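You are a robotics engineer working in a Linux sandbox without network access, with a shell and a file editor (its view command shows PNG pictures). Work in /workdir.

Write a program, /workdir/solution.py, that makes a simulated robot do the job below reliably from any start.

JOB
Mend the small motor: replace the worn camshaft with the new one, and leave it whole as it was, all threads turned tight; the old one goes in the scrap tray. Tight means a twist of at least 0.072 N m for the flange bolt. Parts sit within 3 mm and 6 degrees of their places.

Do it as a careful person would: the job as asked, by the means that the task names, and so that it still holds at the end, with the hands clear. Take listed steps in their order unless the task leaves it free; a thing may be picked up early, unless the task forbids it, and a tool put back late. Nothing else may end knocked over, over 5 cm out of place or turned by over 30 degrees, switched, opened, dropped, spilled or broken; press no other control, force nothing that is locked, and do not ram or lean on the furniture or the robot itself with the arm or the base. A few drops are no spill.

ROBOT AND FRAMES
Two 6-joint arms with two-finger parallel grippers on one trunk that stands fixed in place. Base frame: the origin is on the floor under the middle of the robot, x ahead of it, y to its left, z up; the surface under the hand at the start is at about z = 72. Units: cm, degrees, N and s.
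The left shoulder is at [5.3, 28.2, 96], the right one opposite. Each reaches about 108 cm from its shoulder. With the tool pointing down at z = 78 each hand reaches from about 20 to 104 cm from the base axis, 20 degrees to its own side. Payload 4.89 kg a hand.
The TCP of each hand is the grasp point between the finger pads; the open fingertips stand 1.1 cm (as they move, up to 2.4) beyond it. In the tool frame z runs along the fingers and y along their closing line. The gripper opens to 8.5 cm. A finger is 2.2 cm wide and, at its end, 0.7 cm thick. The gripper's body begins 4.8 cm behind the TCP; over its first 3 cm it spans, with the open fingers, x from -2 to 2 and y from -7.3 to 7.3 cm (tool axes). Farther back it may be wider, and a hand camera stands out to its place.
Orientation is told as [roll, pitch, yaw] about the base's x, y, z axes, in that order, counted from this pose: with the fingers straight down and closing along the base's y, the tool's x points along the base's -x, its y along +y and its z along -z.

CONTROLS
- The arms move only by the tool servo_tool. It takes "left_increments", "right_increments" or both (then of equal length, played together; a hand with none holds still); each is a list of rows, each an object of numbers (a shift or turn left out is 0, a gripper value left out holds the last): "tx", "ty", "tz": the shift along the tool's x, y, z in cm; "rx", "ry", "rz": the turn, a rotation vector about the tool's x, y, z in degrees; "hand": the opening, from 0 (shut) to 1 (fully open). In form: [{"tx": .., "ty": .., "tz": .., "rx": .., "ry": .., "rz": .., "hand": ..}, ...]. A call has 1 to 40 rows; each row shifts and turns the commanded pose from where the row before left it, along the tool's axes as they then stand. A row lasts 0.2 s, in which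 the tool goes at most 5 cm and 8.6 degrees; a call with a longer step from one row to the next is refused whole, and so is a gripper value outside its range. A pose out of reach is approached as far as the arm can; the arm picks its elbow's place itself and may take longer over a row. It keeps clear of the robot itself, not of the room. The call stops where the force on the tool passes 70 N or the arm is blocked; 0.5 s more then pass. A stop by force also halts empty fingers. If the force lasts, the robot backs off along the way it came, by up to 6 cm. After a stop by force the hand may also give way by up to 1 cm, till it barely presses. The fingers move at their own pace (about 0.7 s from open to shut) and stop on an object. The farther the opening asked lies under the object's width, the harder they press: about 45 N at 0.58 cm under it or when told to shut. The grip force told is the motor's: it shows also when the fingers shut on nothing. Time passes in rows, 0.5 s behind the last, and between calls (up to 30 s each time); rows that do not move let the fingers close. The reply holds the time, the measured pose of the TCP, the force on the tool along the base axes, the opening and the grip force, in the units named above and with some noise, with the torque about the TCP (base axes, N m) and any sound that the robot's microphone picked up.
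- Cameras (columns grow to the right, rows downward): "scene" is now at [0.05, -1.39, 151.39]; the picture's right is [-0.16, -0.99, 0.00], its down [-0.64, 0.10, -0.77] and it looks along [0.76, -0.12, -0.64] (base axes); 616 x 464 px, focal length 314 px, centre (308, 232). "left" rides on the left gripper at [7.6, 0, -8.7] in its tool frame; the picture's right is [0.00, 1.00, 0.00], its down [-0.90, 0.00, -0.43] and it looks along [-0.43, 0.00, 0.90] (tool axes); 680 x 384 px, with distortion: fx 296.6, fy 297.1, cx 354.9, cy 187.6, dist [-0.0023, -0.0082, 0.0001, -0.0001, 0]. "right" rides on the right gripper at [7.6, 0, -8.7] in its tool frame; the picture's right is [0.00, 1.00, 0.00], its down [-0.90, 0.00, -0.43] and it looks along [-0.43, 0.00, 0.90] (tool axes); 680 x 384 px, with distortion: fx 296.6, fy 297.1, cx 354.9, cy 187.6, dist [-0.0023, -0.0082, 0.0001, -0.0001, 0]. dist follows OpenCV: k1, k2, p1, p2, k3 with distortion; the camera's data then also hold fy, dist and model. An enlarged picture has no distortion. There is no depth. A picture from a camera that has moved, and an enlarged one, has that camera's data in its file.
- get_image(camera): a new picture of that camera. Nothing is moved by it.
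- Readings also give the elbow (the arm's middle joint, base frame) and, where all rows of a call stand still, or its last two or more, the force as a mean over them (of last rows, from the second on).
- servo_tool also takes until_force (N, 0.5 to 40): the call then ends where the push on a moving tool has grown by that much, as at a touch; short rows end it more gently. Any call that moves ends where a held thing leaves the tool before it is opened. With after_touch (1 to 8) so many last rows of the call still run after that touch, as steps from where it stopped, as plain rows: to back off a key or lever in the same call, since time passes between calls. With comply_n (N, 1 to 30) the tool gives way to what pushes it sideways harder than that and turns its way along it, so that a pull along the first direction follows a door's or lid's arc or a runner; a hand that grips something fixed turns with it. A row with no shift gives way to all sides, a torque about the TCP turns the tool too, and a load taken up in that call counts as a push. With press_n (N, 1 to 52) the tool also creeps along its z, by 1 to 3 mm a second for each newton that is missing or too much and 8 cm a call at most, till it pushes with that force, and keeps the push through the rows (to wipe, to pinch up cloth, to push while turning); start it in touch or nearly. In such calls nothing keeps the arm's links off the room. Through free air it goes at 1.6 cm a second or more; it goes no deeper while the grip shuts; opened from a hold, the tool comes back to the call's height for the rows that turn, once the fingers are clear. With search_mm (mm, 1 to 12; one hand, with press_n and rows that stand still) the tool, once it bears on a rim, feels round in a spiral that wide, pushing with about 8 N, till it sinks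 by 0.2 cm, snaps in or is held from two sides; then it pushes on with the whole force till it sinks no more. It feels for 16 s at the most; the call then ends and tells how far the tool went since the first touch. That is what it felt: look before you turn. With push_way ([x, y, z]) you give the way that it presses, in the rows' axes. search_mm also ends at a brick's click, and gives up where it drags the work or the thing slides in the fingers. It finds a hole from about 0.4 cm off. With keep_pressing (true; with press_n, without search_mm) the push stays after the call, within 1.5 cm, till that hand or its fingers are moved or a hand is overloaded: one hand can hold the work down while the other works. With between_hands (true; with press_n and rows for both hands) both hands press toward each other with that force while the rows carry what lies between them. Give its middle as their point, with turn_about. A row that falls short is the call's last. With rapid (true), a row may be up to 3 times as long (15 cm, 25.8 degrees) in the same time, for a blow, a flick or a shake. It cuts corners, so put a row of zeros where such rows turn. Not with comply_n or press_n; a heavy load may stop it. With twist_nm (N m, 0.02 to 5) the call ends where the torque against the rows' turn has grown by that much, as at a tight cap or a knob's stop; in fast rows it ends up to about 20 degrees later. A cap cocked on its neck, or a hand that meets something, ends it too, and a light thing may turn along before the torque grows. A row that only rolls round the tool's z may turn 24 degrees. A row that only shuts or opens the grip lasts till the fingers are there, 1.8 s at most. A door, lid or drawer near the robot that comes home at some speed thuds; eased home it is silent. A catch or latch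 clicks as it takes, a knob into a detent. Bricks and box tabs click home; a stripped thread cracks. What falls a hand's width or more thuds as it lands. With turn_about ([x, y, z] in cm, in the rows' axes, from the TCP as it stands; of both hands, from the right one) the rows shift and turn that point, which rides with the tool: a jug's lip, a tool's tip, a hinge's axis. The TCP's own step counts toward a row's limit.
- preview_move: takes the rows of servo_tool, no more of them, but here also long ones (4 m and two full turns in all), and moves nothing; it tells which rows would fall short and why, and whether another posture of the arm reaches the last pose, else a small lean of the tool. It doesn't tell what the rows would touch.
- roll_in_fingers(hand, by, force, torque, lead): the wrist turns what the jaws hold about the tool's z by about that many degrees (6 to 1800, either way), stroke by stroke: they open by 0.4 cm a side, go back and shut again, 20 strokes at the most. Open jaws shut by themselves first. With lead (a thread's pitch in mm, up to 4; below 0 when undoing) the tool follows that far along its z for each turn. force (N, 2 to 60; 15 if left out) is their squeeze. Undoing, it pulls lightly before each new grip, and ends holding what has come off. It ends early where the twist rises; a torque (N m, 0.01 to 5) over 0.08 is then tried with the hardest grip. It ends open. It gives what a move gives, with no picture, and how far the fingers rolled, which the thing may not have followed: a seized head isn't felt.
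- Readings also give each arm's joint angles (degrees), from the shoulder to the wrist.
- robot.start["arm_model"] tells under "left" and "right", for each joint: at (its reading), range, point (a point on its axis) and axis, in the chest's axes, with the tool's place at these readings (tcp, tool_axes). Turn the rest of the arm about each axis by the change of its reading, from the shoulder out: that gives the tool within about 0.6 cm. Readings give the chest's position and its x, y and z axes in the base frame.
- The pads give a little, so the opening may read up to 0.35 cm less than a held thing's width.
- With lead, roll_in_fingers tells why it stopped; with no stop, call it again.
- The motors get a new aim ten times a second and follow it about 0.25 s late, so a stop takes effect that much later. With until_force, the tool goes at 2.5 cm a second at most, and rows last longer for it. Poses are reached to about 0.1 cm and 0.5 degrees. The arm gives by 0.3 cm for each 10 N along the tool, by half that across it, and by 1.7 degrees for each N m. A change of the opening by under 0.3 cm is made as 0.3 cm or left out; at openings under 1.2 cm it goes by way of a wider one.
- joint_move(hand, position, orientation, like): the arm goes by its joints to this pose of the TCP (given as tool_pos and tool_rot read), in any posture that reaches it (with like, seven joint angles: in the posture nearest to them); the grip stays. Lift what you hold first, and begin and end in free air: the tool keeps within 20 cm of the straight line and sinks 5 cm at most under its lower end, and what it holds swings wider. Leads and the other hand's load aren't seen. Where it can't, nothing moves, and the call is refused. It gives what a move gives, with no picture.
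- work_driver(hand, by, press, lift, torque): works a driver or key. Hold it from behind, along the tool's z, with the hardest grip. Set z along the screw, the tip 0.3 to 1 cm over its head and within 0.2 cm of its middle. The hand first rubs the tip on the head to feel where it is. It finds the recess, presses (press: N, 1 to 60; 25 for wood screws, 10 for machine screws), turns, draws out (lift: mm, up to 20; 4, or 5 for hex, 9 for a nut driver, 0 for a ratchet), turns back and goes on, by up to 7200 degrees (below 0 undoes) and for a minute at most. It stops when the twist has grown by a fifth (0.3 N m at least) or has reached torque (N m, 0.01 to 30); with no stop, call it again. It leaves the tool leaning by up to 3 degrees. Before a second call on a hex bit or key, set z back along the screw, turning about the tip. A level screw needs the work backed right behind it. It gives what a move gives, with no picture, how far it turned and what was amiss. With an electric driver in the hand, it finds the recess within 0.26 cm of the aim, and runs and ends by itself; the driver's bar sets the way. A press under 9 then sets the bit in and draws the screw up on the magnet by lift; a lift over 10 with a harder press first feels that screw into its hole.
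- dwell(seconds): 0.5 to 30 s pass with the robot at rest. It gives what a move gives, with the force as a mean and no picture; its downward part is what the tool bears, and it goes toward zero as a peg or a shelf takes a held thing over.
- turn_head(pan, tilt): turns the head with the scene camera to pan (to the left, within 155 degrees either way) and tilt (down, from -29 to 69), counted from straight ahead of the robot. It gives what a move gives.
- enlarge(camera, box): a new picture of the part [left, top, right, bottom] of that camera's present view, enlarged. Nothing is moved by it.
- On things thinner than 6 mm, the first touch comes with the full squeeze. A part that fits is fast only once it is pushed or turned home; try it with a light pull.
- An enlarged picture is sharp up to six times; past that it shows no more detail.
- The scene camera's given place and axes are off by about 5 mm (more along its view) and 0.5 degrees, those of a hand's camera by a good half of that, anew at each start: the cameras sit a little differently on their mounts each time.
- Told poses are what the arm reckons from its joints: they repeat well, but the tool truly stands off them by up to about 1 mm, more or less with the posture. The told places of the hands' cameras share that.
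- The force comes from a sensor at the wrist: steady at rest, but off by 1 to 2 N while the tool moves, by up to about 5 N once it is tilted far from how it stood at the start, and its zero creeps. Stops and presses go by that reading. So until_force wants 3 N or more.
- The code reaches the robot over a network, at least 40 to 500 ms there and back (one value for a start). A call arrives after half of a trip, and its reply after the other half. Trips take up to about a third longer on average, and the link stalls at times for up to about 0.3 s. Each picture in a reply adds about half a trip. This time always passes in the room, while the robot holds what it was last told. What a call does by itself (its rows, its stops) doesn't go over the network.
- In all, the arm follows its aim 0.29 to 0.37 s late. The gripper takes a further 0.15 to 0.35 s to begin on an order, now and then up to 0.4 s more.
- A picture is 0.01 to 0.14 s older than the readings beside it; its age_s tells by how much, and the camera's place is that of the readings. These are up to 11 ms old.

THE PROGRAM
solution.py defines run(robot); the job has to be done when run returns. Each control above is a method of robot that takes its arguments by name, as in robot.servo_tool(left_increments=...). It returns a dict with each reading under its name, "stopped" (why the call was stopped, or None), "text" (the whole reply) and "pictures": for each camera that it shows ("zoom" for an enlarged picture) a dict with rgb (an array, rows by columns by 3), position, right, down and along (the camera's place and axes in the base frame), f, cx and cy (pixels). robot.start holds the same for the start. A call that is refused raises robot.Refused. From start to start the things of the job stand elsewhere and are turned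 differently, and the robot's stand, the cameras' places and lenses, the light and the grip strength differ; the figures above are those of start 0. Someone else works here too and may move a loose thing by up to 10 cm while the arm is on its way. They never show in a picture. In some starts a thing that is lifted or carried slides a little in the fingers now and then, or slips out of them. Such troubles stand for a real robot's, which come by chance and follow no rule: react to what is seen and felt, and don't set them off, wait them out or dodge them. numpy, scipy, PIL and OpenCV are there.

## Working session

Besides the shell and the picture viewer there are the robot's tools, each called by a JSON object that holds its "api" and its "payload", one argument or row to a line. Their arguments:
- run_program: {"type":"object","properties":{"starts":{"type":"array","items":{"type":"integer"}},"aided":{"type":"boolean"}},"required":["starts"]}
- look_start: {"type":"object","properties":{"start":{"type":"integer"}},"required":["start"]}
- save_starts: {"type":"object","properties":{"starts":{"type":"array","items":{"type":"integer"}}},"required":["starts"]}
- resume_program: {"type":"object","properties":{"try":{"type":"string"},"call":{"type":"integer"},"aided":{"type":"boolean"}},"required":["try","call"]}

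Start 0 reads:
clock: 0.0
left_tool_pos: [63.83, 25.61, 107.68]
left_tool_rot: [0.0, 0.0, 0.0]
left_force: [0.2, 0.0, 0.0]
left_wrist_torque: [0.0, 0.01, 0.01]
left_finger_gap: 8.51
left_grasp_force: 0.0
left_joint angles: [2.9, 13.3, 0.0, 84.7, 98.0, 90.0, 2.9]
left_elbow: [15.7, 40.8, 137.42]
right_tool_pos: [51.29, -22.53, 113.22]
right_tool_rot: [0.1, 0.0, -0.1]
right_force: [0.0, 0.1, 0.1]
right_wrist_torque: [-0.02, -0.01, 0.0]
right_finger_gap: 8.51
right_grasp_force: 0.1
right_joint angles: [7.5, -2.4, 0.0, 93.9, 91.6, 89.9, 7.5]
right_elbow: [4.18, -41.5, 138.49]
chest position: [0.03, -0.0, 96.0]
chest axes: [[1.0, -0.0002, 0.0], [0.0002, 1.0, 0.0], [0.0, 0.0, 1.0]]
head pan, tilt: [-9.2, 40.1]
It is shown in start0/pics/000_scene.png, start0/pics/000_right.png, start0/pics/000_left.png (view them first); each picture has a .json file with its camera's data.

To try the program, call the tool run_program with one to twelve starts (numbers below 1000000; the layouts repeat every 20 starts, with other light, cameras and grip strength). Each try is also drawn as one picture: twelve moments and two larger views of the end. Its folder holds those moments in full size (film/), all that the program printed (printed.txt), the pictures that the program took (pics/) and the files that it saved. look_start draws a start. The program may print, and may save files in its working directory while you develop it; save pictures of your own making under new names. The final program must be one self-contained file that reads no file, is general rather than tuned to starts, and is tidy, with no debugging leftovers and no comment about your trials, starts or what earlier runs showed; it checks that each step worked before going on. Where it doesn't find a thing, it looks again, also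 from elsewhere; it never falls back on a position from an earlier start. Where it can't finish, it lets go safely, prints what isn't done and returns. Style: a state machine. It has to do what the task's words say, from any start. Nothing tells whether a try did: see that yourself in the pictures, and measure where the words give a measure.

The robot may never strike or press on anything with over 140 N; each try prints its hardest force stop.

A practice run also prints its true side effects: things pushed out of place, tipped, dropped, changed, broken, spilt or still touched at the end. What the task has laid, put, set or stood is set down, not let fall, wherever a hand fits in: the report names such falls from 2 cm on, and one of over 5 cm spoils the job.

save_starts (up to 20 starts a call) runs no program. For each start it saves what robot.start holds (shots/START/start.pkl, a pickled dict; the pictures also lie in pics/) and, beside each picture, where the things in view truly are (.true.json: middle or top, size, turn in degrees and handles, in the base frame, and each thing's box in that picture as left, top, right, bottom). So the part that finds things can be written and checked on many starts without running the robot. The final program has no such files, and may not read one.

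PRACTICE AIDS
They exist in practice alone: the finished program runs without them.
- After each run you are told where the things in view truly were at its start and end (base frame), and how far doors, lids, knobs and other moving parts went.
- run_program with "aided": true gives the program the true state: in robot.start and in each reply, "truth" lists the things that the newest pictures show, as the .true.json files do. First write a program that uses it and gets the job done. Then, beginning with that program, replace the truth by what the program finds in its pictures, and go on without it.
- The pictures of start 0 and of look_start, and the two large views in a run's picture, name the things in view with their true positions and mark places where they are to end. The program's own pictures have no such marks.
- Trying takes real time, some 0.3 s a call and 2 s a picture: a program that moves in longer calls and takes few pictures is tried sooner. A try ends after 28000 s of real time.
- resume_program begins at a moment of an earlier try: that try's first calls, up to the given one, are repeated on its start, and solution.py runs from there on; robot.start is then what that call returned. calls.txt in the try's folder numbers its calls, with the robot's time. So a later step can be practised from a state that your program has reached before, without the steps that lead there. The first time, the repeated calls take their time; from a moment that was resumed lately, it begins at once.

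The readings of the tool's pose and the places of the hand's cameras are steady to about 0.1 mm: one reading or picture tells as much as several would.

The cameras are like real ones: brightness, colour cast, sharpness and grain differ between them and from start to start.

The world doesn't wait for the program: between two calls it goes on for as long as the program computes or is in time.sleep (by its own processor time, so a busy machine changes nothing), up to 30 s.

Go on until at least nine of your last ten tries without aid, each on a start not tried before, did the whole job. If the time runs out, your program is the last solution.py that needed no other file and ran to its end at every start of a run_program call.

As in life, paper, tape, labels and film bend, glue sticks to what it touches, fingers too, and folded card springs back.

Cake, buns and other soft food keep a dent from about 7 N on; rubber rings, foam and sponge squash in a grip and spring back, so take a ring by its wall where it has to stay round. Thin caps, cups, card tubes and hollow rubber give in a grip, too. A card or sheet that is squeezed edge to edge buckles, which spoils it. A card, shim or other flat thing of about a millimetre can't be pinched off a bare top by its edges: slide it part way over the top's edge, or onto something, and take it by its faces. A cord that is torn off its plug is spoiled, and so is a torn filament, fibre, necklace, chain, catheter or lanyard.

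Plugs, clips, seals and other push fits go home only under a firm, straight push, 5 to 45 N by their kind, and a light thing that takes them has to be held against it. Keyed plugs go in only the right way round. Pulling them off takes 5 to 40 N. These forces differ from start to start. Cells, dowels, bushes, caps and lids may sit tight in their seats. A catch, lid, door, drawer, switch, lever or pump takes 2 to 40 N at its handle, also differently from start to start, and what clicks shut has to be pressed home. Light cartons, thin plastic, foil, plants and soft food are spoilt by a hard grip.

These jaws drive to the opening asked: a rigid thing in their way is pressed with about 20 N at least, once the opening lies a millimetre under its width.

```bash
cd /workdir; ls -laR . | head -50; cat start0/pics/*.json; nproc; free -g; python3 -c "import cv2, scipy, numpy; print(cv2.__version__, scipy.__version__, numpy.__version__)"
```

```text
.:
total 16
drwxr-xr-x  4 agent agent 4096 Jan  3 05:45 .
drwxr-xr-x 22 root  root  4096 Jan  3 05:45 ..
drwxr-xr-x  2 agent agent 4096 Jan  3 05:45 pics
drwxr-xr-x  3 agent agent 4096 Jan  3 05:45 start0

./pics:
total 8
drwxr-xr-x 2 agent agent 4096 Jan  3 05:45 .
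drwxr-xr-x 4 agent agent 4096 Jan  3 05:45 ..

./start0:
total 12
drwxr-xr-x 3 agent agent 4096 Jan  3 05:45 .
drwxr-xr-x 4 agent agent 4096 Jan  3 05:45 ..
drwxr-xr-x 2 agent agent 4096 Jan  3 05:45 pics

./start0/pics:
total 1180
drwxr-xr-x 2 agent agent   4096 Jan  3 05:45 .
drwxr-xr-x 3 agent agent   4096 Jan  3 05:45 ..
-rw-r--r-- 1 agent agent    274 Jan  1  1970 000_left.json
-rw-r--r-- 1 agent agent 376938 Jan  1  1970 000_left.png
-rw-r--r-- 1 agent agent    272 Jan  1  1970 000_right.json
-rw-r--r-- 1 agent agent 373143 Jan  1  1970 000_right.png
-rw-r--r-- 1 agent agent    196 Jan  1  1970 000_scene.json
-rw-r--r-- 1 agent agent 429652 Jan  1  1970 000_scene.png
{"position": [56.25, 25.6, 116.27], "right": [0.0006, 1.0, -0.0005], "down": [0.9027, -0.0003, 0.4303], "along": [0.4303, -0.0007, -0.9027], "f": 296.6, "cx": 354.9, "cy": 187.6, "fy": 297.1, "dist": [-0.0023, -0.0082, 0.0001, -0.0001, 0], "model": "radial", "age_s": 0.024}{"position": [43.76, -22.47, 121.97], "right": [0.0021, 1.0, 0.0013], "down": [0.9023, -0.0024, 0.431], "along": [0.431, 0.0003, -0.9023], "f": 296.6, "cx": 354.9, "cy": 187.6, "fy": 297.1, "dist": [-0.0023, -0.0082, 0.0001, -0.0001, 0], "model": "radial", "age_s": 0.023}{"position": [0.05, -1.39, 151.39], "right": [-0.1596, -0.9872, 0.0], "down": [-0.6355, 0.1028, -0.7652], "along": [0.7554, -0.1221, -0.6438], "f": 314.0, "cx": 308.0, "cy": 232.0, "age_s": 0.021}2
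               total        used        free      shared  buff/cache   available
Mem:               3           0           3           0           0           3
Swap:              0           0           0
4.12.0 1.16.1 2.3.5
```

View /workdir/start0/pics/000_scene.png

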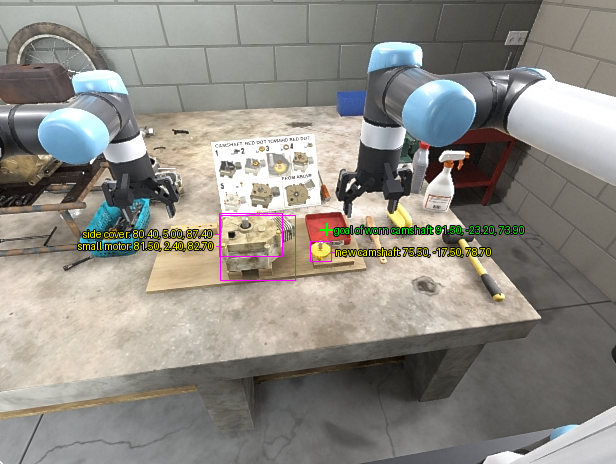

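View /workdir/start0/pics/000_right.png

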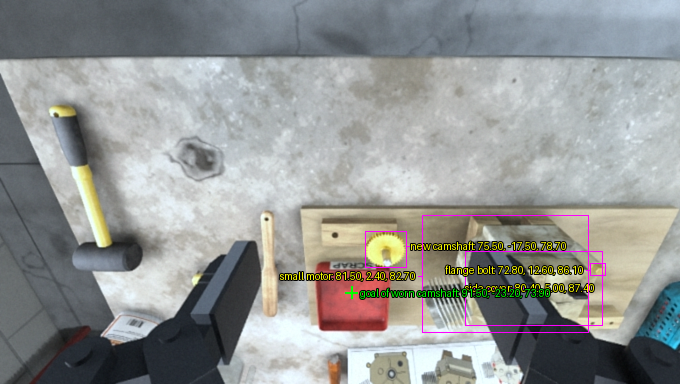

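View /workdir/start0/pics/000_left.png

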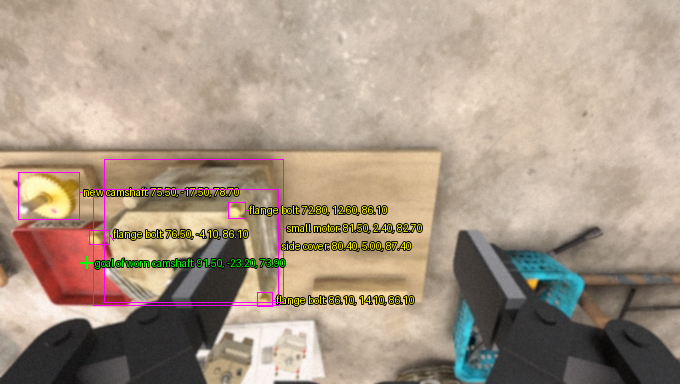

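{"api": "save_starts", "payload": {
  "starts": [0,1,2,3,4,5,6,7,8,9,10,11,12,13,14,15,16,17,18,19]
}}

```text
shots/0: start.pkl, pics/000_scene.true.json, pics/000_right.true.json, pics/000_left.true.json
shots/1: start.pkl, pics/000_scene.true.json, pics/000_right.true.json, pics/000_left.true.json
shots/2: start.pkl, pics/000_scene.true.json, pics/000_right.true.json, pics/000_left.true.json
shots/3: start.pkl, pics/000_scene.true.json, pics/000_right.true.json, pics/000_left.true.json
shots/4: start.pkl, pics/000_scene.true.json, pics/000_right.true.json, pics/000_left.true.json
shots/5: start.pkl, pics/000_scene.true.json, pics/000_right.true.json, pics/000_left.true.json
shots/6: start.pkl, pics/000_scene.true.json, pics/000_right.true.json, pics/000_left.true.json
shots/7: start.pkl, pics/000_scene.true.json, pics/000_right.true.json, pics/000_left.true.json
shots/8: start.pkl, pics/000_scene.true.json, pics/000_right.true.json, pics/000_left.true.json
shots/9: start.pkl, pics/000_scene.true.json, pics/000_right.true.json, pics/000_left.true.json
shots/10: start.pkl, pics/000_scene.true.json, pics/000_right.true.json, pics/000_left.true.json
shots/11: start.pkl, pics/000_scene.true.json, pics/000_right.true.json, pics/000_left.true.json
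shots/12: start.pkl, pics/000_scene.true.json, pics/000_right.true.json, pics/000_left.true.json
shots/13: start.pkl, pics/000_scene.true.json, pics/000_right.true.json, pics/000_left.true.json
shots/14: start.pkl, pics/000_scene.true.json, pics/000_right.true.json, pics/000_left.true.json
shots/15: start.pkl, pics/000_scene.true.json, pics/000_right.true.json, pics/000_left.true.json
shots/16: start.pkl, pics/000_scene.true.json, pics/000_right.true.json, pics/000_left.true.json
shots/17: start.pkl, pics/000_scene.true.json, pics/000_right.true.json, pics/000_left.true.json
shots/18: start.pkl, pics/000_scene.true.json, pics/000_right.true.json, pics/000_left.true.json
shots/19: start.pkl, pics/000_scene.true.json, pics/000_right.true.json, pics/000_left.true.json
```

```bash
cd /workdir; cat > solution.py <<'EOF'
import json
def run(robot):
    print(robot.start.keys())
    print(robot.start['text'])
    print(json.dumps(robot.start.get('truth'), indent=0))
    print(robot.start['arm_model'])
    r = robot.enlarge(camera='scene', box=[205,125,325,215])
    print(r['text'])
    r = robot.enlarge(camera='scene', box=[205,200,325,290])
    r = robot.enlarge(camera='scene', box=[280,200,380,275])
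    r = robot.enlarge(camera='scene', box=[140,120,390,310])
    print({k:(v if k!='rgb' else v.shape) for k,v in r['pictures']['zoom'].items()})
    print(dir(robot))
EOF
```

```text
(no output)
```

{"api": "run_program", "payload": {
  "starts": [0],
  "aided": true
}}

```text
start 0: the program ran to its end; ended at 2 s after 4 calls; force stops 0; side effects: none; picture: runs/002_start0/film.png
truly, at the start (base frame, cm): new camshaft middle [75.5, -17.5, 78.7], turned 10.0 degrees; side cover middle [80.4, 5.0, 87.4], turned -90.0 degrees; flange bolt middle [72.8, 12.6, 86.1], turned -90.0 degrees; flange bolt middle [76.5, -4.1, 86.1], turned -90.0 degrees; flange bolt middle [86.1, 14.1, 86.1], turned -90.0 degrees; scrap tray top [91.5, -23.2, 73.9], turned -90.0 degrees; small motor middle [81.5, 2.4, 82.7], turned -90.0 degrees
truly, at the end (base frame, cm): new camshaft middle [75.5, -17.5, 78.7], turned 10.0 degrees; side cover middle [80.4, 5.0, 87.4], turned -90.0 degrees; flange bolt middle [72.8, 12.6, 86.1], turned -90.0 degrees; flange bolt middle [76.5, -4.1, 86.1], turned -90.0 degrees; flange bolt middle [88.0, 1.8, 86.1], turned -90.0 degrees; flange bolt middle [86.1, 14.1, 86.1], turned -90.0 degrees; scrap tray top [91.5, -23.2, 73.9], turned -90.0 degrees; small motor middle [81.5, 2.4, 82.7], turned -90.0 degrees
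.7,
1.7,
4.9
],
"yaw": -90.0,
"tilt": 0,
"foot_top_z": [
83.7,
88.6
]
},
{
"name": "scrap tray",
"top": [
91.5,
-23.2,
73.9
],
"size": [
14.0,
16.0
],
"yaw": -90.0
},
{
"name": "small motor",
"centre": [
81.5,
2.4,
82.7
],
"size": [
25.2,
19.3,
18.5
],
"yaw": -90.0,
"tilt": 0,
"foot_top_z": [
73.5,
92.0
]
}
]
{'left': {'at': [2.92, 13.3, 0.01, 84.68, 97.96, 89.98, 2.94], 'range': [[-170.0, 170.0], [-95.0, 112.0], [0.0, 0.0], [2.0, 164.0], [-66.0, 273.0], [-170.0, 170.0], [-175.0, 175.0]], 'point': [[6.0, 42.0, 0.0], [5.3, 28.22, 0.0], [5.3, 28.22, 0.0], [15.73, 40.8, 41.36], [54.5, 38.83, 35.91], [53.85, 26.14, 35.91], [63.84, 25.63, 25.91]], 'axis': [[0.0, 0.0, -1.0], [0.0509, 0.9987, 0.0], [0.0, 0.0, 0.0], [0.0509, 0.9987, 0.0], [-0.0509, -0.9987, 0.0], [0.9987, -0.0509, -0.0005], [0.0005, 0.0003, 1.0]], 'slides': [False, False, False, False, False, False, False], 'tcp': [63.83, 25.63, 11.7], 'tool_axes': [[-1.0, -0.0004, 0.0005], [-0.0004, 1.0, -0.0003], [-0.0005, -0.0003, -1.0]]}, 'right': {'at': [7.47, -2.38, 0.0, 93.92, 91.57, 89.92, 7.51], 'range': [[-170.0, 170.0], [-95.0, 112.0], [0.0, 0.0], [2.0, 164.0], [-66.0, 273.0], [-170.0, 170.0], [-175.0, 175.0]], 'point': [[6.0, -42.0, 0.0], [4.21, -28.32, 0.0], [4.21, -28.32, 0.0], [4.16, -41.53, 42.46], [43.01, -36.44, 41.41], [41.36, -23.85, 41.41], [51.28, -22.54, 31.41]], 'axis': [[0.0, 0.0, 1.0], [-0.1299, 0.9915, 0.0], [0.0, 0.0, 0.0], [-0.1299, 0.9915, 0.0], [0.1299, -0.9915, 0.0], [-0.9915, -0.1299, -0.0005], [0.0003, 0.0015, -1.0]], 'slides': [False, False, False, False, False, False, False], 'tcp': [51.29, -22.51, 17.21], 'tool_axes': [[-1.0, 0.0008, -0.0003], [0.0008, 1.0, 0.0015], [0.0003, 0.0015, -1.0]]}}
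5.13 times; it has an f, cx and cy of its own
{'position': array([ 5.0000e-02, -1.3900e+00,  1.5139e+02]), 'right': array([-0.1594, -0.9872,  0.    ]), 'down': array([-0.6356,  0.1026, -0.7652]), 'along': array([ 0.7554, -0.122 , -0.6438]), 'f': 766.7, 'cx': 413.0, 'cy': 273.5, 'age_s': 0.03, 'rgb': (464, 616, 3)}
['Refused', '__class__', '__copy__', '__deepcopy__', '__delattr__', '__dict__', '__dir__', '__doc__', '__eq__', '__firstlineno__', '__format__', '__ge__', '__getattr__', '__getattribute__', '__getstate__', '__gt__', '__hash__', '__init__', '__init_subclass__', '__le__', '__lt__', '__module__', '__ne__', '__new__', '__reduce__', '__reduce_ex__', '__repr__', '__setattr__', '__sizeof__', '__static_attributes__', '__str__', '__subclasshook__', '__weakref__', '_answer', '_n', 'start']
```

```bash
cd /workdir; ls -R runs/002_start0 | head -60; head -c 2500 runs/002_start0/printed.txt; cat runs/002_start0/calls.txt; cat shots/0/pics/000_scene.true.json
```

```text
runs/002_start0:
calls.txt
film
film.png
pics
printed.txt
solution.py

runs/002_start0/film:
00_0s.png
01_0s.png
02_0s.png
03_0s.png
04_0s.png
05_0s.png
06_2s.png
07_2s.png
08_2s.png
09_2s.png
10_2s.png
11_2s.png

runs/002_start0/pics:
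000_left.json
000_left.png
000_right.json
000_right.png
000_scene.json
000_scene.png
001_zoom.json
001_zoom.png
002_zoom.json
002_zoom.png
003_zoom.json
003_zoom.png
004_zoom.json
004_zoom.png
dict_keys(['stopped', 'text', 'clock', 'left_tool_pos', 'left_tool_rot', 'left_force', 'left_wrist_torque', 'left_finger_gap', 'left_grasp_force', 'left_joint angles', 'left_elbow', 'right_tool_pos', 'right_tool_rot', 'right_force', 'right_wrist_torque', 'right_finger_gap', 'right_grasp_force', 'right_joint angles', 'right_elbow', 'chest position', 'chest axes', 'head pan, tilt', 'truth', 'pictures', 'arm_model'])
clock: 0.0
left_tool_pos: [63.83, 25.61, 107.68]
left_tool_rot: [0.0, 0.0, 0.0]
left_force: [0.2, 0.0, 0.0]
left_wrist_torque: [0.0, 0.01, 0.01]
left_finger_gap: 8.51
left_grasp_force: 0.0
left_joint angles: [2.9, 13.3, 0.0, 84.7, 98.0, 90.0, 2.9]
left_elbow: [15.7, 40.8, 137.42]
right_tool_pos: [51.29, -22.53, 113.22]
right_tool_rot: [0.1, 0.0, -0.1]
right_force: [0.0, 0.1, 0.1]
right_wrist_torque: [-0.02, -0.01, 0.0]
right_finger_gap: 8.51
right_grasp_force: 0.1
right_joint angles: [7.5, -2.4, 0.0, 93.9, 91.6, 89.9, 7.5]
right_elbow: [4.18, -41.5, 138.49]
chest position: [0.03, -0.0, 96.0]
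chest axes: [[1.0, -0.0002, 0.0], [0.0002, 1.0, 0.0], [0.0, 0.0, 1.0]]
head pan, tilt: [-9.2, 40.1]
[
{
"name": "new camshaft",
"centre": [
75.5,
-17.5,
78.7
],
"size": [
6.5,
6.5,
9.6
],
"yaw": 10.0,
"tilt": 0,
"foot_top_z": [
73.9,
83.5
]
},
{
"name": "side cover",
"centre": [
80.4,
5.0,
87.4
],
"size": [
20.0,
17.1,
5.2
],
"yaw": -90.0,
"tilt": 0,
"foot_top_z": [
84.8,
90.0
]
},
{
"name": "flange bolt",
"centre": [
72.8,
12.6,
86.1
],
"size": [
1.7,
1.7,
4.9
],
"yaw": -90.0,
"tilt": 0,
"foot_top_z": [
83.7,
88.6
]
},
{
"name": "flange bolt",
"centre": [
76.5,
-4.1,
86.1
],
"size": [
1.7,
1.7,
4.9
],
"yaw": -90.0,
"tilt": 0,
"foot_top_z": [
83.7,
88.6
]
},
{
"name": "flange bolt",
"centre": [
86.1,
14.1,
86.1
],
"size": [
1.7,
1.7,
4.9
],
"yaw": -90.0,
"tilt": 0,
"foot_top_z": [
83.7,
88.6
]
},
{
"name": "scrap tray",
"top": [
91.5,
-23.2,
73.9
],
"size": [
14.0,
16.0
],
"yaw": -90.0
},
{
"name": "small motor",
"centre": [
81.5,
2.4,
82.7
],
"size": [
25.2,
19.3,
18.5
],
"yaw": -90.0,
"tilt": 0,
"foot_top_z": [
73.5,
92.0
]
}
]
{'left': {'at': [2.92, 13.3, 0.01, 84.68, 97.96, 89.98, 2.94], 'range': [[-170.0, 170.0], [-95.0, 112.0], [0.0, 0.0], [2.0, 164.0], [-66.0, 273.0], [-170.0, 170.0], [-175.0, 175.0]], 'point': [[6.0, 42.0, 0.0], [5.3, 28.22, 0.0], [5.3, 28.22, 0.0], [15.73, 40.8, 41.36], [54.5, 38.83, 35.91], [53.85, 26.14, 35.91], [63.84, 25.63, 25.91]], 'axis': [[0.0, 0.0, -1.0], [0.0509, 0.9987, 0.0], [0.0, 0.0, 0.0], [0.0509, 0.9987, 0.0], [-0.0501 0.2 s enlarge
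2 0.7 s enlarge
3 1.2 s enlarge
4 1.7 s enlarge
{"time_s": 0.0, "things": [{"name": "new camshaft", "centre": [75.5, -17.5, 78.7], "size": [6.5, 6.5, 9.6], "yaw": 10.0, "tilt": 0, "foot_top_z": [73.9, 83.5], "box": [310, 241, 331, 261]}, {"name": "side cover", "centre": [80.4, 5.0, 87.4], "size": [20.0, 17.1, 5.2], "yaw": -90.0, "tilt": 0, "foot_top_z": [84.8, 90.0], "box": [219, 213, 282, 256]}, {"name": "flange bolt", "centre": [72.8, 12.6, 86.1], "size": [1.7, 1.7, 4.9], "yaw": -90.0, "tilt": 0, "foot_top_z": [83.7, 88.6]}, {"name": "flange bolt", "centre": [76.5, -4.1, 86.1], "size": [1.7, 1.7, 4.9], "yaw": -90.0, "tilt": 0, "foot_top_z": [83.7, 88.6]}, {"name": "flange bolt", "centre": [86.1, 14.1, 86.1], "size": [1.7, 1.7, 4.9], "yaw": -90.0, "tilt": 0, "foot_top_z": [83.7, 88.6]}, {"name": "scrap tray", "top": [91.5, -23.2, 73.9], "size": [14.0, 16.0], "yaw": -90.0}, {"name": "small motor", "centre": [81.5, 2.4, 82.7], "size": [25.2, 19.3, 18.5], "yaw": -90.0, "tilt": 0, "foot_top_z": [73.5, 92.0], "box": [220, 215, 295, 280]}]}
```

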